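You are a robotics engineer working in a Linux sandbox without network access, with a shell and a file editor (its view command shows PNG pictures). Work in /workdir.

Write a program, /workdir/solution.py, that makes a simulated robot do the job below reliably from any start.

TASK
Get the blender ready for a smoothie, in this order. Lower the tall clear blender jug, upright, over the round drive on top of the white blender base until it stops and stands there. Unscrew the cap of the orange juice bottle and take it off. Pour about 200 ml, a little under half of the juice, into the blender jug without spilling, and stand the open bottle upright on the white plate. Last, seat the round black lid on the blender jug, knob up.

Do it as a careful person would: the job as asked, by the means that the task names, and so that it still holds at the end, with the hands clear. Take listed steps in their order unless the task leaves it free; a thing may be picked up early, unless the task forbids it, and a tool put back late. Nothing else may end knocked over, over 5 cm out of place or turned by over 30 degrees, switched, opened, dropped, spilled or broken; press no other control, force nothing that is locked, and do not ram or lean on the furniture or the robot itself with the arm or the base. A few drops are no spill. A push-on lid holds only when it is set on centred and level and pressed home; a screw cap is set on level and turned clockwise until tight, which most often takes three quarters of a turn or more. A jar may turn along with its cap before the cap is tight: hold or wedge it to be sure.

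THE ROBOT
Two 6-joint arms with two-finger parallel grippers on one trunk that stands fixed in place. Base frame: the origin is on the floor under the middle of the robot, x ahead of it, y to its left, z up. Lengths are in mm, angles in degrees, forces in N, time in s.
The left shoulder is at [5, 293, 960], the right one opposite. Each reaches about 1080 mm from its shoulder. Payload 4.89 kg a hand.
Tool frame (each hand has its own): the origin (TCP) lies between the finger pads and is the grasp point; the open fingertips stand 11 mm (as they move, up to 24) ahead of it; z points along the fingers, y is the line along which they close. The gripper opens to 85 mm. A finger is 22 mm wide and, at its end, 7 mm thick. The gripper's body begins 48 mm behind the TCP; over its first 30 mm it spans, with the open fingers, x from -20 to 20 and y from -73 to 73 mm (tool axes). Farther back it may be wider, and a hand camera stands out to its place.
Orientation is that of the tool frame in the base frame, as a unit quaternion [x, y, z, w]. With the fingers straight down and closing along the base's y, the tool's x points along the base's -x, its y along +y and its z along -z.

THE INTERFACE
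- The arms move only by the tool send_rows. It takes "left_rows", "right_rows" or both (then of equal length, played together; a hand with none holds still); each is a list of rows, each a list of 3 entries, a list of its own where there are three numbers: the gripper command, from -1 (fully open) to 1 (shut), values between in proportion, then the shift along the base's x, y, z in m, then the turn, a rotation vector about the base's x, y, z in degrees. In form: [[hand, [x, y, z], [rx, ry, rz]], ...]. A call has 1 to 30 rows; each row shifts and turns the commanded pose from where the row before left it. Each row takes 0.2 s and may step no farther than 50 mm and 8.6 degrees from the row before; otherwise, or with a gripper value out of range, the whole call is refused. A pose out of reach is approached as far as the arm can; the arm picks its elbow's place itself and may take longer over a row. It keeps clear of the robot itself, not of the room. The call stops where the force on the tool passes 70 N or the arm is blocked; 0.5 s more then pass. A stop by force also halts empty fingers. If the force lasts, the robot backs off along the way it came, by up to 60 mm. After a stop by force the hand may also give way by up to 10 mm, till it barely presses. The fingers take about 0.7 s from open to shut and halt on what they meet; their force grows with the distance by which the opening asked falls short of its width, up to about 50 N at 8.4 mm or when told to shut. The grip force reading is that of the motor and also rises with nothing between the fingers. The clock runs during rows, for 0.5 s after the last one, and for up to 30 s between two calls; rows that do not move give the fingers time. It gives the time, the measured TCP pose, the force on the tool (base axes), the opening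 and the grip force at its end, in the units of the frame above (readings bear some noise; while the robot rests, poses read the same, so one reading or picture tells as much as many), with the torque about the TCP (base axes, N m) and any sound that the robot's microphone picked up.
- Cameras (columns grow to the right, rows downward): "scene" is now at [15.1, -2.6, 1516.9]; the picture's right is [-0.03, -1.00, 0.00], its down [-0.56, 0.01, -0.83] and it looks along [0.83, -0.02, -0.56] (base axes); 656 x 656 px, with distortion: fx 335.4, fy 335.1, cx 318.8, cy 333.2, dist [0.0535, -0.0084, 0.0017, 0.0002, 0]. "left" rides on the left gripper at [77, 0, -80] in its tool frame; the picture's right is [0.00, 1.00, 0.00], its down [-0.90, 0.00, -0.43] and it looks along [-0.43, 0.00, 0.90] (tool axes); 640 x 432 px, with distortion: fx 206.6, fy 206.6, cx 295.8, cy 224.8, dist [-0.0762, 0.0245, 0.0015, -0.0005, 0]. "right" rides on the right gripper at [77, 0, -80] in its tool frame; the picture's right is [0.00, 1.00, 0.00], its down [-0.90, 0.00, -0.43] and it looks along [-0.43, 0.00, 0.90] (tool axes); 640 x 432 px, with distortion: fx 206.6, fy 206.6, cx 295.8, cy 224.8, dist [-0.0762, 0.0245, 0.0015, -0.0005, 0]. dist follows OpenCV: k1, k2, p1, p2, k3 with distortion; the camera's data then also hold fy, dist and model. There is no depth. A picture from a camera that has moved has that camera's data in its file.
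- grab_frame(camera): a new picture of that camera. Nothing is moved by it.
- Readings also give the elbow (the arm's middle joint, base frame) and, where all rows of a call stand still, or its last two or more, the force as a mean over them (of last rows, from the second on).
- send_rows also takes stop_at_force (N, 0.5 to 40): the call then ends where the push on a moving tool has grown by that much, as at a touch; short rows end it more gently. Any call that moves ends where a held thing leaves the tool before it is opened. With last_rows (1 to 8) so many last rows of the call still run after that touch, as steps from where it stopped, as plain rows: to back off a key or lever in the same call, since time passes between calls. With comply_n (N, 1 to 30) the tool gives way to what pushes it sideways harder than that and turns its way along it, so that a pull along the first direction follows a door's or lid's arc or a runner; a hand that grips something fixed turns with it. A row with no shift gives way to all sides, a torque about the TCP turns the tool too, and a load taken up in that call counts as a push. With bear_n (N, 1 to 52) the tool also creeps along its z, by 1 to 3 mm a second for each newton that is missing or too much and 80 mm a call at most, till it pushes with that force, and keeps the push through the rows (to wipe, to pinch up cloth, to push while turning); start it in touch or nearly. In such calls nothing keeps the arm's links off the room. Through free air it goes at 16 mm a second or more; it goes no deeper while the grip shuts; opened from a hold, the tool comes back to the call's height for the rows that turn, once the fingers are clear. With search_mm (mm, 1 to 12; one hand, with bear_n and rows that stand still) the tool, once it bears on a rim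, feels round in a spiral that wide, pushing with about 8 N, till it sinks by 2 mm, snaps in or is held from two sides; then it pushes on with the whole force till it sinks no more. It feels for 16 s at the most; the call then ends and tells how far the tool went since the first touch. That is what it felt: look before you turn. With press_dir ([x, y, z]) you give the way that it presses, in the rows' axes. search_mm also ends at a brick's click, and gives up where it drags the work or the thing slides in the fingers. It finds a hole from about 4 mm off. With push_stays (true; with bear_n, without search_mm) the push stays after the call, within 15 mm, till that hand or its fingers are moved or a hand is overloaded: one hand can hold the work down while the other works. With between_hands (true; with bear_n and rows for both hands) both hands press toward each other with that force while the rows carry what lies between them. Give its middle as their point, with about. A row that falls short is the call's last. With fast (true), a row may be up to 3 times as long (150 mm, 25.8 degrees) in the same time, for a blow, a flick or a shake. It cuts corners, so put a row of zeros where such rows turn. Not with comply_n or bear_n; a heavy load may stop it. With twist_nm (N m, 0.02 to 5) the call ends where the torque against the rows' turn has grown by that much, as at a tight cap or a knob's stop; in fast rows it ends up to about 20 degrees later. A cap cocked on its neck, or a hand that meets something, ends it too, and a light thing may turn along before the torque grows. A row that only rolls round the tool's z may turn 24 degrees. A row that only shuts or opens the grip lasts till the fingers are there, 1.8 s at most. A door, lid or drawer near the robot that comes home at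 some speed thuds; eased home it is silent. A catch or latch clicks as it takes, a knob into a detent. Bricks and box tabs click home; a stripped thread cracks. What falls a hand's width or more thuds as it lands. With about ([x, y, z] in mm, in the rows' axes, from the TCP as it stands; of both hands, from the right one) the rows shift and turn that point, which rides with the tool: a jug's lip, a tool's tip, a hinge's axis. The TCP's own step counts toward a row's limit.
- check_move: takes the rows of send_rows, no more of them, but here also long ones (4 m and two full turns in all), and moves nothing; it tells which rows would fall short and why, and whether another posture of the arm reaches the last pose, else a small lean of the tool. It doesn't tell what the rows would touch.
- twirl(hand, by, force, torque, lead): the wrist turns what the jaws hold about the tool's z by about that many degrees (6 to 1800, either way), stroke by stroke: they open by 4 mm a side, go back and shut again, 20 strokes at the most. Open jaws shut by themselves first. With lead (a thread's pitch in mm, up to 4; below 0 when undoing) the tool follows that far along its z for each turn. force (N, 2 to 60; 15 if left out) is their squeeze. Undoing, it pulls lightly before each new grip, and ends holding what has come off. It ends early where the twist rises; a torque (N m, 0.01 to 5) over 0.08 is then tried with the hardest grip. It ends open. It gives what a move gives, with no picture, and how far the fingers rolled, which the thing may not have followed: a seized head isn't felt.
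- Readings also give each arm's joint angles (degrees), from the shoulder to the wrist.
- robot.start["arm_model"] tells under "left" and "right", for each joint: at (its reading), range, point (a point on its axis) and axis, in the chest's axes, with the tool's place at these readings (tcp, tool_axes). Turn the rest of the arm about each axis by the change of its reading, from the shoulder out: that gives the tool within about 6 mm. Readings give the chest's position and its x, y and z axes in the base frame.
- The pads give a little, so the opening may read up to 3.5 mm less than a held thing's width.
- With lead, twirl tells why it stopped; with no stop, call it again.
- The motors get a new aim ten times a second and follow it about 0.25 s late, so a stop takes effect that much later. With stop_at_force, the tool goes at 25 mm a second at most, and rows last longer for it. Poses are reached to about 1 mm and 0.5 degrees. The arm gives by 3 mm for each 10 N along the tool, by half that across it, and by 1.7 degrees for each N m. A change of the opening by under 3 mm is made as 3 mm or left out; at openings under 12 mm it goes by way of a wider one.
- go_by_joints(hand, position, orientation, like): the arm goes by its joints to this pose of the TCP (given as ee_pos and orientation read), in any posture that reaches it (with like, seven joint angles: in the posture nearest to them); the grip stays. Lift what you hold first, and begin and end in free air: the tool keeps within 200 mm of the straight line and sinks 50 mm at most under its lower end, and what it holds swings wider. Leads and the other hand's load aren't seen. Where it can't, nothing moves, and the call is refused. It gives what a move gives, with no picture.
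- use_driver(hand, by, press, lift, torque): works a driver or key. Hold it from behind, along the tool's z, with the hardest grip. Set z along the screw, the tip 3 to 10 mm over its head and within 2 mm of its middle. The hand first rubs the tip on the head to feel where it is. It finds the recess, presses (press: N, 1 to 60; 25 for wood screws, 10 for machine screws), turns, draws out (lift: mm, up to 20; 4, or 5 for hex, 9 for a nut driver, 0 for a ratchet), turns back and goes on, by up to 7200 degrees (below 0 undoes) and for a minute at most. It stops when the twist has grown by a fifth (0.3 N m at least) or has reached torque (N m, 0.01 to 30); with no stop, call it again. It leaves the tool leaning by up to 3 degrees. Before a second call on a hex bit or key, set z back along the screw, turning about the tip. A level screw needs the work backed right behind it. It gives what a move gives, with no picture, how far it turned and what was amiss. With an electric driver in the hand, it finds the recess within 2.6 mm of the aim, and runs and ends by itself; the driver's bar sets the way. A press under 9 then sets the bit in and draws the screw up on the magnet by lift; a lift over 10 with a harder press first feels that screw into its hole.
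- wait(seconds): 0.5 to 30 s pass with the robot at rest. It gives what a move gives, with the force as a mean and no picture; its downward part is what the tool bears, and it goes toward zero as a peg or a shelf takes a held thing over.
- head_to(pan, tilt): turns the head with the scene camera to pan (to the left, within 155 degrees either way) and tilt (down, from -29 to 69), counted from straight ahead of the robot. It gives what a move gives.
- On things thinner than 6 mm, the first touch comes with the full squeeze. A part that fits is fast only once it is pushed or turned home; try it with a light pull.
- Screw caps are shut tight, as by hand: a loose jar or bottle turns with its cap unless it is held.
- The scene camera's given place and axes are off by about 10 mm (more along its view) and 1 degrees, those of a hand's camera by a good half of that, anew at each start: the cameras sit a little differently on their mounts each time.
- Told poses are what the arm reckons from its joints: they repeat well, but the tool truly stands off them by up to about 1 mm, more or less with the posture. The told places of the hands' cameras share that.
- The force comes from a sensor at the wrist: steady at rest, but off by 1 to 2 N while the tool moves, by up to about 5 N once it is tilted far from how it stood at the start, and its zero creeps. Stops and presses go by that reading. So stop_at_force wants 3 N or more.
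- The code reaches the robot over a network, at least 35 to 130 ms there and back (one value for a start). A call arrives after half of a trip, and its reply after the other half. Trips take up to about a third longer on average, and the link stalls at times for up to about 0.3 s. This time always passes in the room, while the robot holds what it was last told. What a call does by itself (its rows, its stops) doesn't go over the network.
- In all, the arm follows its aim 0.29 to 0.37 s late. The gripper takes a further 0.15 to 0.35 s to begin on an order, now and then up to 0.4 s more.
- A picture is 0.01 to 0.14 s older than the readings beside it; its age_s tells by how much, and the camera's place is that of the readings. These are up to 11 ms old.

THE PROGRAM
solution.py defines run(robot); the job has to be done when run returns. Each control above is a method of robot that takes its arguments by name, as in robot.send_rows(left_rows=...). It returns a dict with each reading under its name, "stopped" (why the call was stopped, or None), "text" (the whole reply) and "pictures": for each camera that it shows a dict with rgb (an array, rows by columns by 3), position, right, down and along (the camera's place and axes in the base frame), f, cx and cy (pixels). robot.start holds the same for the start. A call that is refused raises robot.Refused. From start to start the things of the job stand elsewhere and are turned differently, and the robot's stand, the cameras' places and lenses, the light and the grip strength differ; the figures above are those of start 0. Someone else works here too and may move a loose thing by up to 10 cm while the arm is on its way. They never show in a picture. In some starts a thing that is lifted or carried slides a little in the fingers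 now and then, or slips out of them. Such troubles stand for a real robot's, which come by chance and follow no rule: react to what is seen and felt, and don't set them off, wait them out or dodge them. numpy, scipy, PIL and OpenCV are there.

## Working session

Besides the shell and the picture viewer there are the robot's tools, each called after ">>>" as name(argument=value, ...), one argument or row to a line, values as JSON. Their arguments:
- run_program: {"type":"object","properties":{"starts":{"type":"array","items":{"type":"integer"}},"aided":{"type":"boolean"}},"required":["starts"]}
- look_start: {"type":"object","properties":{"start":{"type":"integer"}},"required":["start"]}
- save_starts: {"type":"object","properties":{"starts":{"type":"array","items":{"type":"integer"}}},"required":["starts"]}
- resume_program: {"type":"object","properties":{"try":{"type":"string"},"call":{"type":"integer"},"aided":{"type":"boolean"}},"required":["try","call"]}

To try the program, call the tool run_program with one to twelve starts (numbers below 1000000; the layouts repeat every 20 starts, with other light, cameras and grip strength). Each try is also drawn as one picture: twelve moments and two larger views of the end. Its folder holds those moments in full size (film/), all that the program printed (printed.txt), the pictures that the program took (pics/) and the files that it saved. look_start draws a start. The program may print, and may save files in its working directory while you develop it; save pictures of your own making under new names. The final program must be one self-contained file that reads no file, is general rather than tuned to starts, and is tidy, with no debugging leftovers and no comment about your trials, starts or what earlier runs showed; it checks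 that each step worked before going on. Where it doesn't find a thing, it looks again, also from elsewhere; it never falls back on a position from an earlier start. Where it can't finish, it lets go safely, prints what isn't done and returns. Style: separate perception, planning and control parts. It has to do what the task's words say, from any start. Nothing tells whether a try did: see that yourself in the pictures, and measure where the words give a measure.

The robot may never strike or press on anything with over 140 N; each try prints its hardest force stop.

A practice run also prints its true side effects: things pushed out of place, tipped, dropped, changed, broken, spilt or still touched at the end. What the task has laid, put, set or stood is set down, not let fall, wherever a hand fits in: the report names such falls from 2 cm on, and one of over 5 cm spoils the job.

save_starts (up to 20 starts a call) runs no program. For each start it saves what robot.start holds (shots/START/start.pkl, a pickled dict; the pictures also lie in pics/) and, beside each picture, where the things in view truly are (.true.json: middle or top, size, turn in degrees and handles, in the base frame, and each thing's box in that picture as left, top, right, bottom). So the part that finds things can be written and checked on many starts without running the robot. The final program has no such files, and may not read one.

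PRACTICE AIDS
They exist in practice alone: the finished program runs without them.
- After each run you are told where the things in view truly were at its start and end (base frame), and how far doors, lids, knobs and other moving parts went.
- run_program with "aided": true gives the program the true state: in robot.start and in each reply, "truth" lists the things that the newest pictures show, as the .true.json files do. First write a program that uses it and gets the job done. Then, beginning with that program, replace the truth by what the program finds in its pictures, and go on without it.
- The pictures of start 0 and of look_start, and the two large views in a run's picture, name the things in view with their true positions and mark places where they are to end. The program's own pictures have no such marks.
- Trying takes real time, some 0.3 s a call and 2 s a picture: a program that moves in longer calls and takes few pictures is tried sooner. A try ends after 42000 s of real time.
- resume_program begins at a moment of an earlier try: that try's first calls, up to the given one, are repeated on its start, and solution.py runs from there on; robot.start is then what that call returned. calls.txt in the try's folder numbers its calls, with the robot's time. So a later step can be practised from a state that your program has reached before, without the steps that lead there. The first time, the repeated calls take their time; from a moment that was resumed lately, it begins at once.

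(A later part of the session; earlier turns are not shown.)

```bash
cd /workdir; cat src/b2_things.py
```

```text
def circle(feet, radius, height, count=32):
    """Points and anticlockwise tangents of a level circle above each of the feet."""
    angles = np.arange(count) * 360.0 / count
    return feet[..., None, :] + radius * heading(angles) + height * UP, heading(angles + 90)


def facing(view, points, tangents):
    """Which points of a circle lie on the side of an upright cylinder that faces the camera."""
    return np.sum(np.cross(tangents, UP) * (view.pose.p - points), axis=-1) > 0


def flanks(view, feet, radius, heights):
    """Points and tangents of an upright cylinder's two outline edges, with the cylinder on their left."""
    toward = view.pose.p - feet
    angle = np.degrees(np.arctan2(toward[..., 1], toward[..., 0]))[..., None]
    spread = np.degrees(np.arccos(np.minimum(radius / np.hypot(toward[..., 0], toward[..., 1]), 1)))[..., None]
    sides = np.repeat([1.0, -1.0], len(heights))
    points = feet[..., None, :] + radius * heading(angle + sides * spread) + np.tile(heights, 2)[:, None] * UP
    return points, sides[:, None] * UP


def plate_match(view, feet):
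    return view.step(view.light_edges, *circle(feet, PLATE_RADIUS, PLATE_HEIGHT, 48)).mean(axis=-1)


def drive_match(view, feet):
    edge = -view.step(view.light_edges, *circle(feet, DRIVE_RADIUS, BASE_HEIGHT, 16)).mean(axis=-1)
    dark = view.at(view.light, circle(feet, 7, BASE_HEIGHT, 4)[0]).max(axis=-1)
    white = np.percentile(view.at(view.light, circle(feet, 38, BASE_HEIGHT, 12)[0]), 25, axis=-1)
    return edge * np.clip((white - dark) / (0.5 * white + 10), 0, 1)


def near_half(view, edges, feet, radius, height):
    """How clearly an edge follows the half of a circle that faces the camera."""
    curve = circle(feet, radius, height)
    near = facing(view, *curve)
    return np.sum(near * view.step(edges, *curve), axis=-1) / np.maximum(near.sum(axis=-1), 1)


def bottle_match(view, feet):
    sides = view.step(view.orange_edges, *flanks(view, feet, BOTTLE_RADIUS, np.linspace(10, 100, 10))).mean(axis=-1)
    bottom = near_half(view, view.orange_edges, feet, BOTTLE_RADIUS - 2, 3)
    inside = view.at(view.orange, feet[..., None, :] + np.outer([15, 35, 55, 75], UP)).mean(axis=-1)
    return np.minimum(2 * inside, 1) * (0.65 * sides + 0.35 * bottom)


def cap_match(view, feet):
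    top, bottom = circle(feet, CAP_RADIUS, CAP_HEIGHT, 24), circle(feet, CAP_RADIUS, 0, 24)
    edge = np.where(facing(view, *top), view.step(view.orange_edges, *bottom), view.step(view.orange_edges, *top))
    inside = view.at(view.orange, circle(feet, 12, CAP_HEIGHT, 6)[0]).mean(axis=-1)
    return inside * np.maximum(edge, 0).mean(axis=-1)


def collar_match(view, feet):
    sides = view.step(view.light_edges, *flanks(view, feet, COLLAR_RADIUS, [6, 14, 22])).mean(axis=-1)
    return -0.7 * near_half(view, view.light_edges, feet, COLLAR_RADIUS, 0) - 0.3 * sides


def hub_match(view, feet):
    return view.step(view.light_edges, *circle(feet, HUB_RADIUS, HUB_HEIGHT)).mean(axis=-1)


def rim_match(view, feet):
    return np.abs(view.line(*circle(feet, JUG_RADIUS, JUG_HEIGHT, 48), JUG_WALL)).mean(axis=-1)


def jug_match(view, feet):
    return 0.6 * hub_match(view, feet) + 0.6 * rim_match(view, feet)


def lid_match(view, feet):
    """The lid is as dark as the counter; what shows is its darker upright walls under its edge and its knob's."""
    fit = 0
    for radius, height, count in ((LID_RADIUS, LID_EDGE, 48), (KNOB_RADIUS, LID_HEIGHT, 24)):
        curve = circle(feet, radius, height, count)
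        step = view.step(view.light_edges, *curve)
        fit += np.where(facing(view, *curve), 0.75 * step, 0.25 * np.abs(step)).mean(axis=-1)
    pale = np.median(view.at(view.light, circle(feet, 12, LID_HEIGHT, 5)[0]), axis=-1)
    return fit * np.clip((130 - pale) / 40, 0, 1)


def find_handle(views, foot):
    """Which way the jug's black handle points, and how clearly that way beats any other (2 is clear)."""
    angles = np.arange(-180, 180, 2.0)
    line = handle_points(foot, angles)
    tangents = np.tile(np.diff(line, axis=1), (1, 3, 1))
    points = np.tile(line[:, :-1], (1, 3, 1)) + np.repeat([1 / 6, 1 / 2, 5 / 6], len(HANDLE) - 1)[:, None] * tangents
    fit = 0
    for view in views:
        left = 0.5 * HANDLE_THICK * unit(np.cross(tangents, points - view.pose.p))
        sides = np.array([view.step(view.light_edges, points + left, tangents),
                          -view.step(view.light_edges, points - left, tangents)])
        fit += (sides.min(axis=0) + sides.mean(axis=0) + np.abs(sides).min(axis=0)).mean(axis=-1)
    best = angles[fit.argmax()]
    return best, (fit.max() - fit[np.abs(wrap(angles - best)) > 20].max()) / (fit.std() + 1e-9)


def juice_volume(view, foot):
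    """How much juice the jug holds, from the far edge of its surface; None if no surface shows."""
    levels = np.arange(JUICE_LEVELS[0], JUICE_LEVELS[-1], 0.25)
    radii = np.interp(levels, JUICE_LEVELS, JUICE_RADII)
    angles = bearing(foot - view.pose.p) + np.linspace(-65, 65, 40)
    points = foot + radii[:, None, None] * heading(angles) + levels[:, None, None] * UP
    below = view.at(view.orange, points - 3 * UP)
    fit = ndimage.gaussian_filter1d((below * view.step(view.orange_edges, points, heading(angles + 90))).mean(axis=1), 2)
    return float(np.interp(levels[fit.argmax()], JUICE_LEVELS, JUICE_VOLUMES)) if fit.max() > 0.25 else None


def locate(match, views, centre, reach, rise=0.0):
    """The foot within reach of centre (along x, y) that the views bear out best, and how well they do."""
    def best(places):
        places = places.reshape(-1, 3)
        fit = np.concatenate([sum(match(view, part) for view in views)
                              for part in np.array_split(places, len(places) // 4000 + 1)])
        return places[fit.argmax()], fit.max() / len(views)

    step = np.clip(min(np.linalg.norm(view.pose.p - centre - 100 * UP) for view in views) / 100, 1.5, 4.0)
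    spans = np.r_[np.broadcast_to(reach, 2), rise] // step
    foot, fit = best(centre + step * grid(*(np.arange(-span, span + 1) for span in spans)))
    for size in (step / 3, step / 12):
        foot, fit = best(foot + size * grid(*(np.arange(-3, 4) if span else [0] for span in spans)))
    return foot, fit


# How each thing is looked for: by which hand, with which match and how good a fit; at what height on it
# the camera aims, from how far and how steeply; and in which part of the room (middle, reach along x and y).
Sought = namedtuple("Sought", "hand match clear aim distance slope middle reach")
SOUGHT = {
    "base": Sought("left", drive_match, 0.6, 150, 350, 38, (370, 600), (220, 250)),
    "jug": Sought("left", jug_match, 0.38, 100, 340, 62, (130, 700), (130, 300)),
    "lid": Sought("left", lid_match, 0.32, 30, 360, 50, (130, 980), (130, 220)),
    "bottle": Sought("right", bottle_match, 0.45, 70, 340, 35, (130, 480), (130, 300)),
    "plate": Sought("right", plate_match, 0.45, 20, 380, 62, (130, 220), (130, 200)),
}
```

```bash
cd /workdir; cat src/c1_arm.py src/c2_space.py src/c3_planner.py
```

```text
# ======================================================================================
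# Planning
# ======================================================================================

class ArmModel:
    """Closed-form kinematics of one arm in its elbow-up posture, and balls that cover its links."""

    def __init__(self, model, chest):
        real = [0, 1, 3, 4, 5, 6]
        point = np.array(model["point"])[real] + chest
        axis = np.array(model["axis"])[real]
        self.limits = np.array(model["range"])[real]
        self.base = point[0]
        self.side = np.sign(self.base[1])
        inward = -self.side * axis[1]
        self.upper = np.linalg.norm(np.cross(point[2] - point[1], inward))
        self.fore = np.linalg.norm(np.cross(point[3] - point[2], inward))
        self.offset = (point[4] - self.base) @ inward
        self.crank = abs((point[5] - point[4]) @ axis[4])
        self.hand = (np.array(model["tcp"]) + chest - point[4]) @ np.array(model["tool_axes"][2])

    def solve(self, places, axes):
        """Joint angles (NaN out of reach) and the balls' centres and radii for many tool poses."""
        finger = axes[:, :, 2]
        wrist = places - self.hand * finger
        out = wrist - self.base
        with np.errstate(invalid="ignore"):
            swing = np.degrees(np.arctan2(out[:, 1], out[:, 0])
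                               + self.side * np.arcsin(self.offset / np.hypot(out[:, 0], out[:, 1])))
            ahead, inward = heading(swing), heading(swing - self.side * 90)
            crank = unit(self.side * np.cross(inward, finger))
            root = wrist - self.crank * crank - self.offset * inward
            far, high = np.sum((root - self.base) * ahead, 1), root[:, 2] - self.base[2]
            bend = np.arccos((far ** 2 + high ** 2 - self.upper ** 2 - self.fore ** 2)
                             / (2 * self.upper * self.fore))
        lean = np.arctan2(far, high) - np.arctan2(self.fore * np.sin(bend), self.upper + self.fore * np.cos(bend))
        elbow = self.base + self.upper * (np.sin(lean)[:, None] * ahead + np.cos(lean)[:, None] * UP)
        rise = np.arctan2(crank[:, 2], np.sum(crank * ahead, 1))
        roll = np.arctan2(np.sum(axes[:, :, 1] * crank, 1), -np.sum(axes[:, :, 0] * crank, 1))
        joints = np.degrees([lean, bend, lean + bend + rise,
                             np.arccos(np.sum(finger * inward, 1)), -self.side * roll]).T
        joints = np.column_stack([-self.side * swing, joints])
        links = [(self.base + 138 * inward, elbow + 138 * inward, 52, 6),
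                 (elbow + 10 * inward, elbow + 150 * inward, 68, 3),
                 (elbow + 7 * inward, root + 7 * inward, 42, 8),
                 (root - 20 * inward, root + self.offset * inward, 48, 4),
                 (wrist - (self.crank + 25) * crank, wrist, 48, 4),
                 (wrist - 25 * finger, places - 135 * finger, 46, 4)]
        centres = np.stack([a + t * (b - a) for a, b, _, n in links for t in np.linspace(0, 1, n)], axis=1)
        return joints, centres, np.repeat([link[2] for link in links], [link[3] for link in links])


def hand_balls(gap):
    """Balls (x, y, z, radius in the tool frame) that cover a gripper and its camera."""
    balls = [(0, 0, -105, 38), (0, 0, -72, 27), (78, 0, -97, 23), (52, 0, -105, 14), (-42, 0, -105, 30)]
    for side in (1, -1):
        balls += [(0, side * (gap / 2 + 3), fingertip(gap) - 10, 12), (0, side * (gap / 2 + 6), -15, 14),
                  (0, side * (gap / 2 + 16), -42, 17), (0, side * (gap / 4 + 34), -68, 19)]
    return np.array(balls, float)


def sized(points, radius):
    points = np.atleast_2d(points)
    return np.column_stack([points, np.full(len(points), float(radius))])


def ring(radius, height, count, thickness):
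    return sized(circle(ORIGIN, radius, height, count)[0], thickness)


# Balls that cover the things while they are carried, in each thing's own frame.
BALLS = {
    "jug": np.vstack([ring(COLLAR_RADIUS - 11, 12, 12, 13), sized(np.outer([65, 105, 145], UP), 65),
                      ring(JUG_RADIUS - 10, JUG_HEIGHT - 12, 16, 14), sized(handle_points(ORIGIN, 0.0), 12)]),
    "bottle": np.vstack([ring(BOTTLE_RADIUS - 10, 10, 8, 11), sized(np.outer([40, 65, 90, 110, 128], UP), 36),
                         sized(152 * UP, 28), sized(np.outer([170, 186], UP), NECK_RADIUS + 2)]),
    "lid": ring(LID_RADIUS - 10, 12, 16, 12),
    "cap": ring(CAP_RADIUS - 8, 8, 6, 9),
}

# Upright cylinders that cover the things while they stand: the part's name, its foot, radius and height.
POSTS = {
    "jug": [("jug", ORIGIN, COLLAR_RADIUS + 6, 45), ("jug", 45 * UP, JUG_RADIUS, JUG_HEIGHT - 45),
            ("handle", [80, 0, 65], 12, 125), ("handle", [107, 0, 75], 12, 108)],
    "base": [("base", ORIGIN, BASE_RADIUS + 28, 115), ("base", ORIGIN, BASE_RADIUS - 8, BASE_HEIGHT)],
    "bottle": [("bottle", ORIGIN, BOTTLE_RADIUS + 1, 160), ("bottle", ORIGIN, CAP_RADIUS + 4, CAP_TOP)],
    "plate": [("plate", ORIGIN, PLATE_RADIUS + 1, PLATE_HEIGHT)],
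    "lid": [("lid", ORIGIN, LID_RADIUS + 2, LID_EDGE + 6), ("lid", ORIGIN, KNOB_RADIUS + 2, LID_HEIGHT)],
    "cap": [("cap", ORIGIN, CAP_RADIUS, CAP_HEIGHT)],
}


def box_distance(points, low, high):
    beyond = np.maximum(np.asarray(low) - points, points - np.asarray(high))
    return np.linalg.norm(np.maximum(beyond, 0), axis=-1) + np.minimum(beyond.max(axis=-1), 0)


def post_distance(points, foot, radius, height):
    """Signed distance to an upright cylinder."""
    radial = np.linalg.norm(points[..., :2] - foot[:2], axis=-1) - radius
    axial = np.maximum(foot[2] - points[..., 2], points[..., 2] - foot[2] - height)
    return np.hypot(np.maximum(radial, 0), np.maximum(axial, 0)) + np.minimum(np.maximum(radial, axial), 0)


def supports(foot):
    """The parts that lie under a thing which has its foot at this height."""
    tops = {0: ("counter",), PLATE_FLOOR: ("counter", "plate"), BASE_HEIGHT: ("base",),
            BASE_HEIGHT + JUG_HEIGHT: ("jug", "handle")}
    return tops[min(tops, key=lambda top: abs(COUNTER_Z + top - foot[2]))]


class World:
    """Where the room and the standing things are believed to be."""

    def __init__(self):
        self.room = None
        self.things = {}
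        self.surveyed = False

    def counter(self, x, y):
        """A place on the counter, from its front edge and the side wall."""
        return self.room.outer([x, y, COUNTER_Z])

    @property
    def seat(self):
        """Where the jug's foot belongs."""
        return self.things["base"].p + BASE_HEIGHT * UP

    def distances(self, points):
        """Name and signed distance of every obstacle, for an array of points."""
        local = self.room.inner(points)
        for name, (low, high) in FURNITURE.items():
            yield name, box_distance(local, low, high)
        if not self.surveyed:
            yield "things not found yet", box_distance(local, [-30, 0, 0], [FAR, FAR, COUNTER_Z + JUG_HEIGHT])
        for thing, frame in self.things.items():
            for name, foot, radius, height in POSTS[thing]:
                yield name, post_distance(points, frame.outer(foot), radius, height)
        yield "trunk", box_distance(points, [-90, -520, 0], [170, 520, 810])
        yield "mast", post_distance(points, np.array([-30.0, 0, 0]), 65, 1620)


# A hand's way through poses with this opening and these balls riding on it. touching names what the hand
# and its load are meant to come close to; other is the other hand's leg, if not as it stands now.
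Leg = namedtuple("Leg", "hand poses gap load touching other", defaults=(OPEN, None, (), None))


class Navigator:
    """Judges ways for the hands and finds routes between poses."""

    AMPLE = 25.0

    def __init__(self, start, world, stance):
        """stance(hand) gives a hand as it stands now, as a leg of one pose."""
        chest = np.array(start["chest position"])
        self.arms = {hand: ArmModel(start["arm_model"][hand], chest) for hand in ("left", "right")}
        self.world, self.stance = world, stance

    def body(self, leg):
        """Joint angles along a leg, the balls' centres and radii, and how many balls belong to the arm."""
        poses = [leg.poses[0]]
        for pose in leg.poses[1:]:
            poses += between(poses[-1], pose, 20, 8)
        places, axes = np.array([pose.p for pose in poses]), np.array([pose.R for pose in poses])
        joints, centres, radii = self.arms[leg.hand].solve(places, axes)
        balls = hand_balls(leg.gap) if leg.load is None else np.vstack([hand_balls(leg.gap), leg.load])
        riding = places[:, None] + np.einsum("nij,kj->nki", axes, balls[:, :3])
        return joints, np.concatenate([centres, riding], axis=1), np.r_[radii, balls[:, 3]], len(radii)

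    def margins(self, leg):
        """Room to spare along a leg, by what limits it: mm to obstacles, and joint play scaled alike."""
        joints, centres, radii, links = self.body(leg)
        if np.isnan(joints).any() or np.abs(np.diff(joints, axis=0)).max(initial=0) > 60:
            return {"reach": -FAR}
        limits = self.arms[leg.hand].limits.copy()
        limits[2, 0], limits[4] = 12, (20, 160)
        margins = {"joints": 3 * np.minimum(joints - limits[:, 0], limits[:, 1] - joints).min()}
        for name, distance in self.world.distances(centres):
            gaps = (distance - radii)[:, 1:links if name in leg.touching else None]
            margins[name] = min(margins.get(name, FAR), gaps.min())
        margins["own arm"] = self.ball_gap(centres[:, 18:], radii[18:], centres[:, :3], radii[:3] + 12)
        other = leg.other or self.stance("left" if leg.hand == "right" else "right")
        _, theirs, their_radii, _ = self.body(other._replace(load=None) if "load" in leg.touching else other)
        margins["other arm"] = self.ball_gap(centres, radii, theirs, their_radii)
        return margins

    @staticmethod
    def ball_gap(centres, radii, others, other_radii):
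        spans = np.linalg.norm(centres[:, :, None] - others[:, None], axis=-1)
        return np.nanmin(spans - radii[:, None] - other_radii, initial=FAR)

    def clearance(self, legs, hopeless=-FAR):
        """The least margin on any of the legs; the search ends once that is below hopeless."""
        least = FAR
        for leg in legs:
            least = min(least, *self.margins(leg).values())
            if least < hopeless:
                break
        return least

    def choose(self, options, legs, what):
        """The best of (dislike, plan) options: the clearance of legs(plan) counts up to AMPLE, less the dislike."""
        best, merit = None, -FAR
        for dislike, plan in sorted(options, key=lambda option: option[0]):
            if self.AMPLE - dislike <= merit:
                break
            needed = max(2.0, merit + dislike)
            clearance = min(self.clearance(legs(plan), needed), self.AMPLE)
            if clearance > needed:
                best, merit = plan, clearance - dislike
        if best is None:
            raise Trouble(f"there is no clear way {what}")
        return best

    def route(self, hand, goal):
        """Poses that take a hand to goal and keep clear, by way of raised or drawn-back places if need be."""
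        now = self.stance(hand)
        start = now.poses[0]
        wanted = min(self.AMPLE, self.clearance([now, now._replace(poses=[goal])]) - 2)
        best, most = None, -FAR
        for way in self.detours(start, goal, now.load is None):
            clearance = self.clearance([now._replace(poses=[start] + way)])
            if clearance > most + 1:
                best, most = way, clearance
            if most >= wanted:
                break
        if most < min(wanted, 3.0) or most < -20:
            raise Trouble(f"there is no clear way for the {hand} hand")
        return best

    def detours(self, start, goal, may_tilt):
        """Ways to the goal, shortest first."""
        front = self.world.room.p[0]
        top = max(start.p[2], goal.p[2])
        half = Rotation.from_matrix(goal.R @ start.R.T).as_rotvec() / 2
        midway = Rotation.from_rotvec(half).as_matrix() @ start.R
        ways = []
        for z, x in itertools.product(top + np.array([0, 40, 90, 150, 220]), front + np.array([FAR, 170, 90, 20])):
            first, last = (np.array([min(pose.p[0], x), pose.p[1], z]) for pose in (start, goal))
            middle = (first + last) / 2
            ways += [[Pose(first, start.R), Pose(last, goal.R)], [Pose(first, start.R)], [Pose(last, goal.R)],
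                     [Pose(middle, midway)], [Pose(first, goal.R)], [Pose(last, start.R)]]
            if may_tilt:
                steep = tool_axes(0, 70)
                ways += [[Pose(middle, steep)], [Pose(first, steep), Pose(last, steep)]]

        def length(way):
            places = [start.p] + [pose.p for pose in way] + [goal.p]
            return np.linalg.norm(np.diff(places, axis=0), axis=1).sum() + 10 * len(way)

        return [way + [goal] for way in [[]] + sorted(ways, key=length)]
```

```bash
cd /workdir; cat src/c4_plans.py src/d1_hand.py
```

```text
class Grasp(namedtuple("Grasp", "name hold width opening squeeze way_out")):
    """How a thing is held: the tool's pose in the thing's frame, the width between the fingers, the openings
    asked to come in and to hold, and the shift in the thing's frame by which the hand draws back."""

    @property
    def load(self):
        balls = BALLS[self.name]
        return np.column_stack([self.hold.inner(balls[:, :3]), balls[:, 3]])

    def outside(self, frame, share=1.0):
        """The tool's pose on its way in to the thing that stands in this frame."""
        return frame @ self.hold.moved(share * self.way_out)


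def jug_grasp(yaw, side, pitch):
    """A pinch on the rim, to the left (side 1) or right of the axis; yaw counts from the handle."""
    place = np.array([0, side * (JUG_RADIUS - 2.5), JUG_HEIGHT - 14 - 0.45 * (pitch - 50)])
    hold = upright(ORIGIN, yaw) @ Pose(place, tool_axes(0, pitch))
    return Grasp("jug", hold, 6.0, 50.0, 0.0, -72 * hold.R[:, 2])


def lid_grasp(pitch):
    """A pinch on the knob, with the fingertips just above the lid's top."""
    axes = tool_axes(0, pitch)
    tips = axes @ [11, 0, fingertip(2 * KNOB_RADIUS)]
    hold = Pose(np.array([-tips[0] - 1.5, 0, LID_HEIGHT - KNOB_HEIGHT + 1 - tips[2]]), axes)
    return Grasp("lid", hold, 2 * KNOB_RADIUS + 2, 66.0, 0.0, -55 * axes[:, 2])


BOTTLE_GRASP = Grasp("bottle", Pose(np.array([-4.0, 0, 90]), tool_axes(0, 20)), 65.0, OPEN, 0.0, np.array([-85, 0, 30]))
CAP_GRASP = Grasp("cap", Pose(23.0 * UP, tool_axes(0, 90)), 39.5, 62.0, 34.0, 60 * UP)

HOVER = 35.0
POUR_TILTS = [0, 45, 60, 70, 80, 100]
POUR_HEIGHTS = [80, 75, 54, 41, 33, 28]
POUR_OFFSETS = [150, 72, 40, 33, 33, 33]


def pour_frame(jug, yaw, rise, tilt):
    """The bottle's frame when it is tilted to the left of yaw, with its lip above the jug's rim."""
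    axes = turn(heading(yaw), -tilt) @ turn(UP, yaw)
    lip = (jug + (JUG_HEIGHT + rise + np.interp(tilt, POUR_TILTS, POUR_HEIGHTS)) * UP
           - np.interp(tilt, POUR_TILTS, POUR_OFFSETS) * heading(yaw + 90))
    return Pose(lip - axes @ [0, NECK_RADIUS, BOTTLE_HEIGHT], axes)


def viewpoint(target, distance, yaw, slope):
    """The tool pose whose camera sees target from this distance, along yaw and down by slope, past the fingers."""
    axes = tool_axes(yaw, slope + 15)
    return Pose(target - distance * tool_axes(yaw, slope)[:, 2] - axes @ CAMERA, axes)


class Planner(Navigator):
    """Chooses the grasps, places and viewpoints of the job."""

    def resting(self, hand):
        return Pose(np.array([self.world.room.p[0] - 10, 330 if hand == "left" else -260, 1330]), tool_axes(0, 80))

    def backdrops(self, hand):
        """Poses from which a hand's camera sees its fingers against the pale walls."""
        side = 1 if hand == "left" else -1
        for x, y, yaw, pitch in ((120, 220, 0, 45), (100, 120, -10, 35), (120, 260, 15, 40), (80, 200, -25, 30)):
            pose = Pose(np.array([self.world.room.p[0] + x, side * y, 1350]), tool_axes(side * yaw, pitch))
            if self.clearance([Leg(hand, [pose])]) > 15:
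                yield pose

    def viewpoints(self, hand, target, distance, slope, yaws):
        """A viewpoint for each of the yaws from which there is room to look."""
        for yaw in yaws:
            for farther, steeper in ((0, 0), (50, 0), (0, 10), (0, -12), (80, 10), (80, -12)):
                pose = viewpoint(target, distance + farther, yaw, slope + steeper)
                if self.clearance([Leg(hand, [pose])]) > 15:
                    yield pose
                    break

    @staticmethod
    def taking(hand, grasp, frame, reach=1.0, rise=HOVER):
        """The legs of taking a thing that stands in this frame: the way in and the way up."""
        tool = frame @ grasp.hold
        near = (grasp.name, *supports(frame.p))
        return [Leg(hand, [grasp.outside(frame, reach), tool], grasp.opening, None, near),
                Leg(hand, [tool, tool.moved(rise * UP)], grasp.width, None, near)]

    def setting(self, hand, grasp, frame, rise=HOVER):
        """The legs of setting a thing down in this frame: the way out and the way down."""
        way_out, way_down = self.taking(hand, grasp, frame, rise=rise)
        return [way_out, way_down._replace(load=grasp.load)]

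    def jug_grasp(self):
        """The pinch that serves both to take the jug and to seat it."""
        jug = self.world.things["jug"]
        options = []
        for yaw, side, pitch, end in itertools.product(range(-60, 61, 15), (1, -1), (58, 50, 42, 35), range(-60, 46, 15)):
            if abs(wrap(yaw + 90 * side - jug.yaw)) > 45:
                seated = upright(self.world.seat, jug.yaw + end - yaw)
                dislike = 0.03 * (abs(yaw) + abs(end + 15)) + 0.4 * (58 - pitch) + self.handle_dislike(seated)
                options.append((dislike, (jug_grasp(yaw - jug.yaw, side, pitch), seated)))

        def legs(plan):
            grasp, seated = plan
            return self.seating(grasp, seated) + self.taking("left", grasp, jug, 1.2)

        return self.choose(options, legs, "to take the jug")[0]

    @staticmethod
    def handle_dislike(seated):
        """The handle is in the way of the pouring hand if it points to the right and toward the robot."""
        return 10 * max(0.0, heading(seated.yaw) @ heading(-125.0))

    @staticmethod
    def beside(grasp, seated):
        """The tool's pose with the jug held just beside its seat, so that the camera sees the drive."""
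        tool = seated @ grasp.hold
        return tool.moved(HOVER * UP + 80 * unit(at_height(seated.p - tool.p, 0)))

    def seating(self, grasp, seated):
        hover = (seated @ grasp.hold).moved(HOVER * UP)
        legs = [Leg("left", [self.beside(grasp, seated), hover], grasp.width, grasp.load),
                *self.setting("left", grasp, seated)]
        return [leg._replace(touching=(*leg.touching, "jug", "handle")) for leg in legs]

    def jug_seat(self, grasp):
        """The frame in which to seat the held jug."""
        frames = [upright(self.world.seat, yaw - bearing(grasp.hold.R[:, 2])) for yaw in range(-60, 46, 15)]
        options = [(0.03 * abs(yaw + 15) + self.handle_dislike(frame), frame)
                   for yaw, frame in zip(range(-60, 46, 15), frames)]
        return self.choose(options, lambda frame: self.seating(grasp, frame), "to seat the jug")

    def bottle_approach(self):
        """The bottle's frame, turned the way that the hand is to come from."""
        foot = self.world.things["bottle"].p
        options = [(0.1 * abs(yaw - 15), upright(foot, yaw)) for yaw in range(-45, 76, 10)]
        return self.choose(options, lambda frame: self.taking("right", BOTTLE_GRASP, frame, 2), "to take the bottle")

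    def unscrewing(self, grasp, bottle):
        """Where the held bottle is to stand for its opening, and the cap's frame as the left hand takes it."""
        spots = [self.world.counter(x, y) for x in (70, 120) for y in range(400, 700, 50)]
        stands = [(0, bottle)] + [(15 + 0.02 * apart(spot, bottle.p), upright(spot, 15)) for spot in spots]

        def legs(plan):
            stand, cap = plan
            holder = Leg("right", [stand @ grasp.hold], grasp.width, grasp.load)
            strokes = [upright(cap.p, cap.yaw + angle) for angle in (-30, 50, 130)]
            ways = ([frame @ CAP_GRASP.hold for frame in strokes], [CAP_GRASP.outside(frame) for frame in strokes])
            turning = [Leg("left", poses, CAP_GRASP.opening, None, ("load",), holder) for poses in ways]
            return turning + ([] if stand is bottle else self.setting("right", grasp, stand))

        options = [(dislike + 0.03 * abs(yaw + 45), (stand, upright(stand.p + (CAP_TOP - CAP_HEIGHT) * UP, yaw)))
                   for dislike, stand in stands for yaw in range(-135, 76, 30)]
        return self.choose(options, legs, "to unscrew the cap")

    def free_spot(self, hand, grasp):
        """A frame on the counter, well away from the other things, in which to leave what a hand holds."""
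        here = self.stance(hand).poses[0] @ grasp.hold.inverse
        options = []
        for x, y in itertools.product((80, 120, 160), range(350, 1000, 40)):
            spot = self.world.counter(x, y)
            crowding = max(200 - apart(spot, frame.p) for frame in [here, *self.world.things.values()])
            for yaw in (0, -30, 30):
                dislike = 0.2 * max(crowding, 0) + 0.01 * apart(spot, here.p) + 0.05 * abs(yaw)
                options.append((dislike, upright(spot, yaw - bearing(grasp.hold.R[:, 1]) + 90)))
        return self.choose(options, lambda frame: self.setting(hand, grasp, frame),
                           f"to put the {grasp.name} down")

    def pouring(self, grasp):
        """The yaw to pour at, by how much to raise the lip, and the left hand's pose for watching the juice."""
        jug = self.world.things["jug"].p
        away = Leg("left", [self.resting("left")])

        def path(plan):
            poses = [pour_frame(jug, *plan, tilt) @ grasp.hold for tilt in (0, 22, 45, 60, 70, 80, 95)]
            return Leg("right", poses, grasp.width, grasp.load, other=away)

        options = [(0.05 * abs(yaw - 15) + 1.2 * rise, (yaw, rise)) for yaw in range(-25, 66, 10) for rise in (0, 8, 20)]
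        yaw, rise = self.choose(options, lambda plan: [path(plan)], "to pour")
        options = [(0.05 * abs(turned + 40) + 0.05 * distance + 0.5 * slope, viewpoint(jug + 50 * UP, distance, turned, slope))
                   for turned in range(-70, 1, 10) for distance in (240, 280, 330) for slope in (12, 20)]
        watch = self.choose(options, lambda pose: [Leg("left", [pose], other=path((yaw, rise)))], "to watch the jug")
        return yaw, rise, watch

    def plate_stand(self, grasp):
        """The frame in which to stand the held bottle on the plate."""
        foot = self.world.things["plate"].p + PLATE_FLOOR * UP
        options = [(0.1 * abs(yaw + 10), upright(foot, yaw)) for yaw in range(-60, 51, 10)]
        return self.choose(options, lambda frame: self.setting("right", grasp, frame, 2 * HOVER),
                           "to stand the bottle on the plate")

    def lid_frame(self, yaw):
        return upright(self.world.things["jug"].p + (JUG_HEIGHT - LID_PLUG) * UP, yaw)

    def lid_approach(self):
        """The grasp that serves both to take the lid and to seat it, and the lid's frame, turned to suit it."""
        foot = self.world.things["lid"].p
        options = [(0.03 * (abs(yaw - 5) + abs(end + 15)) + 0.3 * (55 - pitch),
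                    (lid_grasp(pitch), upright(foot, yaw), self.lid_frame(end)))
                   for yaw in range(-55, 66, 15) for end in range(-60, 31, 15) for pitch in (55, 47, 40, 34)]

        def legs(plan):
            grasp, start, end = plan
            return self.setting("left", grasp, end) + self.taking("left", grasp, start, 1.5)

        return self.choose(options, legs, "to take the lid")[:2]

    def lid_seat(self, grasp):
        """The frame in which to seat the held lid."""
        options = [(0.03 * abs(yaw + 15), self.lid_frame(yaw)) for yaw in range(-60, 31, 15)]
        return self.choose(options, lambda frame: self.setting("left", grasp, frame), "to seat the lid")


# ======================================================================================
# Control
# ======================================================================================

class Link:
    """The robot and its latest readings."""

    def __init__(self, robot):
        self.robot, self.readings = robot, robot.start

    def call(self, control, **arguments):
        """Work a control; tells why it stopped early, or None."""
        try:
            self.readings = getattr(self.robot, control)(**arguments)
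        except self.robot.Refused as refusal:
            raise Trouble(f"{control} was refused: {refusal}") from None
        return self.readings["stopped"]

    def wait(self, seconds):
        self.call("wait", seconds=seconds)

    def picture(self, camera):
        self.wait(0.5)
        return self.robot.grab_frame(camera=camera)["pictures"][camera]


class Hand:
    """One arm with its gripper and camera. grasp tells what it holds; way_out is set while it is at a thing."""

    ROWS = 30

    def __init__(self, link, name):
        self.link, self.name = link, name
        self.asked = OPEN
        self.mount = np.zeros(6)
        self.grasp = self.way_out = None

    def reading(self, name):
        return self.link.readings[f"{self.name}_{name}"]

    @property
    def pose(self):
        return Pose(np.array(self.reading("ee_pos")), Rotation.from_quat(self.reading("orientation")).as_matrix())

    @property
    def gap(self):
        return self.reading("finger_gap")

    @property
    def stance(self):
        return Leg(self.name, [self.pose], min(self.gap, OPEN), self.grasp and self.grasp.load)

    @property
    def carried(self):
        """The frame of the thing held."""
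        return self.pose @ self.grasp.hold.inverse

    def feels(self, grasp):
        """Whether the fingers stand as far apart as they do on this thing."""
        slack = min(0.6 * (grasp.width - grasp.squeeze), 10)
        return grasp.width - slack < self.gap < grasp.width + 8

    def look(self):
        return View(self.link.picture(self.name), self.mount)

    def weigh(self, count, seconds=1.0):
        """The downward pull on the tool, as a mean of several readings."""
        pulls = []
        for _ in range(count):
            self.link.wait(seconds)
            pulls.append(-self.reading("mean force")[2])
        return float(np.mean(pulls))

    def row(self, start=upright(ORIGIN), end=upright(ORIGIN)):
        spin = Rotation.from_matrix(end.R @ start.R.T).as_rotvec(degrees=True)
        return [1 - 2 * self.asked / OPEN, ((end.p - start.p) / 1000).tolist(), spin.tolist()]

    def send(self, rows, **options):
        stopped = self.link.call("send_rows", **{f"{self.name}_rows": rows}, **options)
        if self.grasp and not self.feels(self.grasp):
            raise Trouble(f"the {self.grasp.name} slipped out of the {self.name} hand")
        return stopped

    def glide(self, poses, speed, twist, **options):
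        """Pass through the poses at so many mm and degrees a row, easing in and out; tells why it stopped early."""
        way = [self.pose]
        for pose in poses:
            way += between(way[-1], pose, speed / 3, twist / 3)
        while len(way) > 1:
            count = min(len(way) - 1, 3 * (self.ROWS - 2))
            marks = sorted({0, 1, *range(3, count - 1, 3), count - 1, count})
            stopped = self.send([self.row(way[a], way[b]) for a, b in zip(marks, marks[1:])], **options)
            if stopped:
                return stopped
            way = way[count:]
        return None

    def move(self, *poses, speed=None, twist=None, **options):
        """Go through the poses, more gently with a thing in the hand; a stop on the way is trouble."""
        usual = (24, 4.5) if self.grasp else (45, 8)
        stopped = self.glide(poses, speed or usual[0], twist or usual[1], **options)
        if stopped:
            raise Trouble(f"the {self.name} hand was stopped ({stopped})")

    def shift(self, shift, speed=12):
        self.move(self.pose.moved(shift), speed=speed)

    def creep(self, pose):
        """Go the last stretch to a thing, which ends at a light touch."""
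        self.move(pose, speed=5, twist=2, stop_at_force=5)

    def touch_down(self, depth, force):
        """Lower until the push has grown by force twice at the same height."""
        floor = at_height(self.pose.p, self.pose.p[2] - depth)
        for _ in range(6):
            before = self.pose
            if not self.glide([Pose(floor, before.R)], 1.5, 1, stop_at_force=force):
                break
            if before.p[2] - self.pose.p[2] < 2:
                return
        raise Trouble(f"the {self.name} hand met nothing firm on its way down")

    def press(self, force):
        """Push straight down with this force, then ease off till the hand barely presses."""
        self.send([self.row()] * 12, bear_n=force, press_dir=[0, 0, -1])
        self.shift(0.45 * force * UP, speed=2)

    def grip(self, gap):
        self.asked = gap
        self.send([self.row()] * 3)

    def twirl(self, angle, force, lead):
        self.link.call("twirl", hand=self.name, by=angle, force=force, lead=lead, torque=2)
```

```bash
cd /workdir; cat src/d2_skills.py src/e_job.py
```

```text
class Skills:
    """Going, looking, taking and putting down: perception and plans put to work with the hands."""

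    def __init__(self, robot):
        self.link = Link(robot)
        self.hands = {name: Hand(self.link, name) for name in ("left", "right")}
        self.left, self.right = self.hands.values()
        self.world = World()
        self.planner = Planner(robot.start, self.world, lambda name: self.hands[name].stance)

    def go(self, hand, goal):
        if not hand.grasp and hand.asked != OPEN:
            hand.grip(OPEN)
        for pose in self.planner.route(hand.name, goal):
            hand.move(pose)

    def rest(self, hand):
        self.go(hand, self.planner.resting(hand.name))

    def views(self, hand, poses):
        """A view from each of the poses that the hand can get to."""
        for pose in poses:
            try:
                self.planner.route(hand.name, pose)
            except Trouble:
                continue
            self.go(hand, pose)
            yield hand.look()

    def views_of(self, name, foot, yaws):
        sought = SOUGHT[name]
        poses = self.planner.viewpoints(sought.hand, foot + sought.aim * UP, sought.distance, sought.slope, yaws)
        return self.views(self.hands[sought.hand], poses)

    def see_room(self):
        for pan, tilt in ((0, 34), (-15, 40), (10, 28)):
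            self.link.call("head_to", pan=pan, tilt=tilt)
            self.world.room = find_room(View(self.link.picture("scene")))
            if self.world.room:
                return
        raise Trouble("the counter is not to be seen")

    def calibrate(self, hand):
        """Learn how a hand's camera sits; failing that, its told place has to serve."""
        for view in self.views(hand, self.planner.backdrops(hand.name)):
            mount = find_mount(view.picture, hand.pose)
            if mount is not None:
                hand.mount = mount
                return

    def find(self, name):
        """Find a thing where it was last seen or in its part of the counter, as two views agree on it."""
        sought = SOUGHT[name]
        middle = self.world.counter(*sought.middle)
        searches = [(middle + [0, aside, 0], middle, sought.reach) for aside in (0, 150, -150)]
        if name in self.world.things:
            searches.insert(0, (*2 * [self.world.things[name].p], 130))
        for target, centre, reach in searches:
            for view in self.views_of(name, target, (0, -25)):
                foot, fit = locate(sought.match, [view], centre, reach)
                if fit < sought.clear:
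                    continue
                more = self.views_of(name, foot, (-45, 45, -20, 20, 0, -75, 75))
                views = [view, *itertools.islice(more, 1)]
                foot, fit = locate(sought.match, views, foot, 12)
                if fit >= sought.clear:
                    self.world.things[name] = upright(foot, self.find_handle(views, more, foot) if name == "jug" else 0)
                    return
        raise Trouble(f"the {name} is not to be found")

    @staticmethod
    def find_handle(views, more, foot):
        angle = None
        for view in more:
            views.append(view)
            angle, lead = find_handle(views, foot)
            if lead > 1.3:
                break
        return find_handle(views, foot)[0] if angle is None else angle

    def confirm(self, hand, name, match=None, clear=None, tolerance=12):
        """Look at a thing from where the hand is and take its place from that; it must not have gone elsewhere."""
        sought, frame = SOUGHT[name], self.world.things[name]
        foot, fit = locate(match or sought.match, [hand.look()], frame.p, 120)
        if fit < (clear or sought.clear):
            raise Trouble(f"the {name} is not where it was")
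        self.world.things[name] = Pose(foot, frame.R)
        if apart(foot, frame.p) > tolerance:
            raise Trouble(f"the {name} has been moved by {apart(foot, frame.p):.0f} mm")
        return self.world.things[name]

    def reach_in(self, hand, grasp, frame, share=0.0):
        """Go from outside a thing toward where it is gripped, up to this share of the way out."""
        hand.way_out = (frame.R @ grasp.way_out, grasp.opening)
        hand.creep(grasp.outside(frame, share))

    def close_on(self, hand, grasp, frame):
        """Grip a thing; the fingers centre it between them."""
        hand.grip(grasp.squeeze)
        if not hand.feels(grasp):
            raise Trouble(f"the fingers did not close on the {grasp.name} (opening {hand.gap:.0f} mm)")
        hold = frame.inverse @ hand.pose
        across = grasp.hold.R[:, 1]
        hold = hold.moved(across * (across @ (grasp.hold.p - hold.p)))
        hand.grasp = grasp._replace(hold=hold, width=hand.gap)
        self.world.things.pop(grasp.name, None)

    def lift(self, hand, height=HOVER):
        hand.shift(height * UP, speed=6)

    def set_down(self, hand, frame, force=5):
        """Lower the held thing from above this frame until it stands."""
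        hand.move((frame @ hand.grasp.hold).moved(HOVER * UP), speed=10)
        hand.touch_down(HOVER + 15, force)

    def let_go(self, hand, height):
        """Open and draw back from the held thing, which stands with its foot at this height."""
        grasp, frame = hand.grasp, hand.carried
        self.world.things[grasp.name] = upright(at_height(frame.p, height), frame.yaw)
        hand.grasp, hand.way_out = None, (turn(UP, frame.yaw) @ grasp.way_out, grasp.opening)
        self.draw_back(hand)

    @staticmethod
    def draw_back(hand):
        (shift, opening), hand.way_out = hand.way_out, None
        hand.grip(opening)
        hand.shift(shift, speed=9)

    def put_away(self, hand):
        """Leave what a hand holds on a free part of the counter."""
        frame = self.planner.free_spot(hand.name, hand.grasp)
        self.go(hand, (frame @ hand.grasp.hold).moved(HOVER * UP))
        self.set_down(hand, frame)
        self.let_go(hand, COUNTER_Z)

    def recover(self):
        """After trouble: note what has left the hands, and draw the empty ones back."""
        self.link.wait(1)
        for hand in self.hands.values():
            if hand.grasp and not hand.feels(hand.grasp):
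                self.let_go(hand, COUNTER_Z)
            elif hand.way_out and not hand.grasp:
                self.draw_back(hand)


# ======================================================================================
# The job
# ======================================================================================

class Job(Skills):
    """The steps of the job. Each can be begun again after trouble, from whatever the hands then hold."""

    TRIES = 5
    PORTION, PORTION_TOLERANCE, ML_PER_DEGREE = 200.0, 20.0, 17.0
    SAFE_TILT, LAST_TILT = 62.0, 95.0

    def steps(self):
        return [("find the things", self.survey),
                ("stand the jug on the blender base", self.seat_jug),
                ("take the cap off the bottle", self.open_bottle),
                ("pour 200 ml of juice into the jug", self.pour),
                ("stand the bottle on the plate", self.stand_bottle),
                ("seat the lid on the jug", self.seat_lid)]

    def attempt(self, step):
        for tries_left in reversed(range(self.TRIES)):
            try:
                return step()
            except Trouble as trouble:
                if not tries_left:
                    raise
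                print(f"Trying again: {trouble}.")
                self.recover()

    def survey(self):
        self.see_room()
        for hand, names in ((self.right, ("bottle", "plate")), (self.left, ("lid", "base"))):
            self.calibrate(hand)
            for name in names:
                self.find(name)
            self.rest(hand)

    def seat_jug(self):
        left = self.left
        if not left.grasp:
            self.take_jug()
        seated = self.planner.jug_seat(left.grasp)
        left.look()
        self.go(left, self.planner.beside(left.grasp, seated))
        self.confirm(left, "base")
        self.set_down(left, upright(self.world.seat, seated.yaw), force=7)
        left.look()
        self.let_go(left, self.world.seat[2])
        jug = self.confirm(left, "jug")
        if apart(jug.p, self.world.seat) > 8:
            raise Trouble("the jug does not stand centred on the drive")

    def take_jug(self):
        left = self.left
        self.find("jug")
        self.world.surveyed = True
        grasp = self.planner.jug_grasp()
        self.go(left, grasp.outside(self.world.things["jug"], 1.2))
        jug = self.confirm(left, "jug")
        left.grip(grasp.opening)
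        left.move(grasp.outside(jug, 0.8), speed=10)
        self.reach_in(left, grasp, jug)
        self.close_on(left, grasp, self.confirm(left, "jug", hub_match))
        self.lift(left)
        along = unit(at_height(grasp.hold.R[:, 2], 0))
        sag = -3 * np.sign(np.cross(along, grasp.hold.p)[2]) * along[:2]
        left.grasp = left.grasp._replace(hold=tipping(left.grasp.hold.p, sag) @ left.grasp.hold)

    def take_bottle(self):
        right = self.right
        self.find("bottle")
        frame = self.planner.bottle_approach()
        self.world.things["bottle"] = frame
        self.go(right, BOTTLE_GRASP.outside(frame, 2))
        right.move(BOTTLE_GRASP.outside(self.confirm(right, "bottle"), 1.1), speed=15)
        for share in (0.6, 0.0):
            self.reach_in(right, BOTTLE_GRASP, self.confirm(right, "bottle"), share)
        self.close_on(right, BOTTLE_GRASP, self.confirm(right, "bottle"))

    def open_bottle(self):
        left, right = self.left, self.right
        if not left.grasp:
            self.rest(left)
            if not right.grasp:
                self.take_bottle()
            self.unscrew_cap()
        self.put_away(left)

    def unscrew_cap(self):
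        left, right = self.left, self.right
        bottle = right.carried
        stand, cap = self.planner.unscrewing(right.grasp, bottle)
        if stand is not bottle:
            self.lift(right)
            self.go(right, (stand @ right.grasp.hold).moved(HOVER * UP))
            self.set_down(right, stand)
        self.go(left, CAP_GRASP.outside(cap))
        foot, fit = locate(cap_match, [left.look()], cap.p, 15)
        if fit < 0.35:
            raise Trouble("the cap is not to be seen on the bottle")
        cap = Pose(foot, cap.R)
        left.grip(CAP_GRASP.opening)
        left.move(CAP_GRASP.outside(cap, 0.5), speed=10)
        self.reach_in(left, CAP_GRASP, cap)
        left.twirl(-480, force=30, lead=-3)
        self.close_on(left, CAP_GRASP, left.pose @ CAP_GRASP.hold.inverse)
        if left.glide([left.pose.moved(25 * UP)], 2, 1, stop_at_force=6):
            left.grasp = None
            raise Trouble("the cap is still on its thread")
        self.lift(left)
        left.look()

    def pour(self):
        left, right = self.left, self.right
        if not right.grasp:
            self.rest(left)
            self.take_bottle()
        yaw, rise, watch = self.planner.pouring(right.grasp)
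        self.go(left, watch)
        if right.carried.p[2] < COUNTER_Z + 20:
            self.lift(right)
        right.look()
        jug = self.world.things["jug"].p

        def tilting(start, end):
            tilts = np.linspace(start, end, int(abs(end - start) // 5) + 2)
            return [pour_frame(jug, yaw, rise, tilt) @ right.grasp.hold for tilt in tilts[1:]]

        self.go(right, *tilting(0, 0))
        right.look()
        self.confirm(left, "jug", collar_match)
        self.world.things["jug"] = Pose(jug, self.world.things["jug"].R)
        before = juice_volume(left.look(), jug) or 0.0
        upright_weight = right.weigh(4)
        tilt = self.SAFE_TILT
        right.move(*tilting(0, tilt), speed=15, twist=3)
        try:
            full, poured = right.weigh(4), before
            while poured < self.PORTION - 12 and tilt < self.LAST_TILT:
                step = float(np.clip(0.5 * (self.PORTION - poured) / self.ML_PER_DEGREE, 0.5, 2.0))
                right.move(*tilting(tilt, tilt + step), speed=6, twist=1)
                tilt += step
                self.link.wait(2)
                weighed = before + (full - right.weigh(2)) / JUICE_WEIGHT
                seen = juice_volume(left.look(), jug)
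                poured = weighed if seen is None else (seen + weighed) / 2
                print(f"tilt {tilt:.1f} weighed {weighed:.0f} seen {seen}")
        finally:
            if right.feels(right.grasp):
                right.move(*tilting(tilt, self.SAFE_TILT), speed=12, twist=3)
                print(f"tilted weighed {before + (full - right.weigh(4)) / JUICE_WEIGHT:.0f}")
                right.move(*tilting(self.SAFE_TILT, 0), speed=15, twist=3)
        weighed = before + (upright_weight - right.weigh(4)) / JUICE_WEIGHT
        seen = juice_volume(left.look(), jug)
        print(f"The jug holds about {seen} ml by its level and {weighed:.0f} ml by weight.")

    def stand_bottle(self):
        right = self.right
        if not right.grasp:
            self.take_bottle()
            self.lift(right)
        stand = self.planner.plate_stand(right.grasp)
        self.go(right, (stand @ right.grasp.hold).moved(2 * HOVER * UP))
        plate = self.confirm(right, "plate", clear=0.2)
        self.set_down(right, upright(plate.p + PLATE_FLOOR * UP, stand.yaw))
        right.look()
        self.let_go(right, COUNTER_Z + PLATE_FLOOR)
        bottle = self.confirm(right, "bottle")
        if apart(bottle.p, plate.p) > 25:
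            raise Trouble("the bottle does not stand in the middle of the plate")
        self.rest(right)

    def seat_lid(self):
        left = self.left
        if not left.grasp:
            self.take_lid()
        left.look()
        seated = self.planner.lid_seat(left.grasp)
        self.go(left, (seated @ left.grasp.hold).moved(HOVER * UP))
        left.look()
        self.set_down(left, seated)
        left.press(20)
        left.look()
        self.let_go(left, seated.p[2])
        left.look()
        self.rest(left)

    def take_lid(self):
        left = self.left
        self.find("lid")
        grasp, self.world.things["lid"] = self.planner.lid_approach()
        self.go(left, grasp.outside(self.world.things["lid"], 1.5))
        lid = self.confirm(left, "lid")
        left.grip(grasp.opening)
        left.move(grasp.outside(lid, 0.5), speed=10)
        self.reach_in(left, grasp, self.confirm(left, "lid"))
        self.close_on(left, grasp, self.confirm(left, "lid"))
        self.lift(left)

    def give_up(self):
        """Put down what the hands hold and draw them back, as far as that can be done safely."""
        for hand in self.hands.values():
            try:
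                self.recover()
                if hand.grasp:
                    self.lift(hand)
                    self.put_away(hand)
                if self.world.room:
                    self.rest(hand)
            except Trouble as trouble:
                print(f"The {hand.name} hand stays where it is: {trouble}.")


def run(robot):
    job = Job(robot)
    steps = job.steps()
    for number, (_, step) in enumerate(steps):
        try:
            job.attempt(step)
        except Trouble as trouble:
            print(f"Giving up: {trouble}. Not done: {'; '.join(what for what, _ in steps[number:])}.")
            job.give_up()
            return
    print("The blender is ready.")
```

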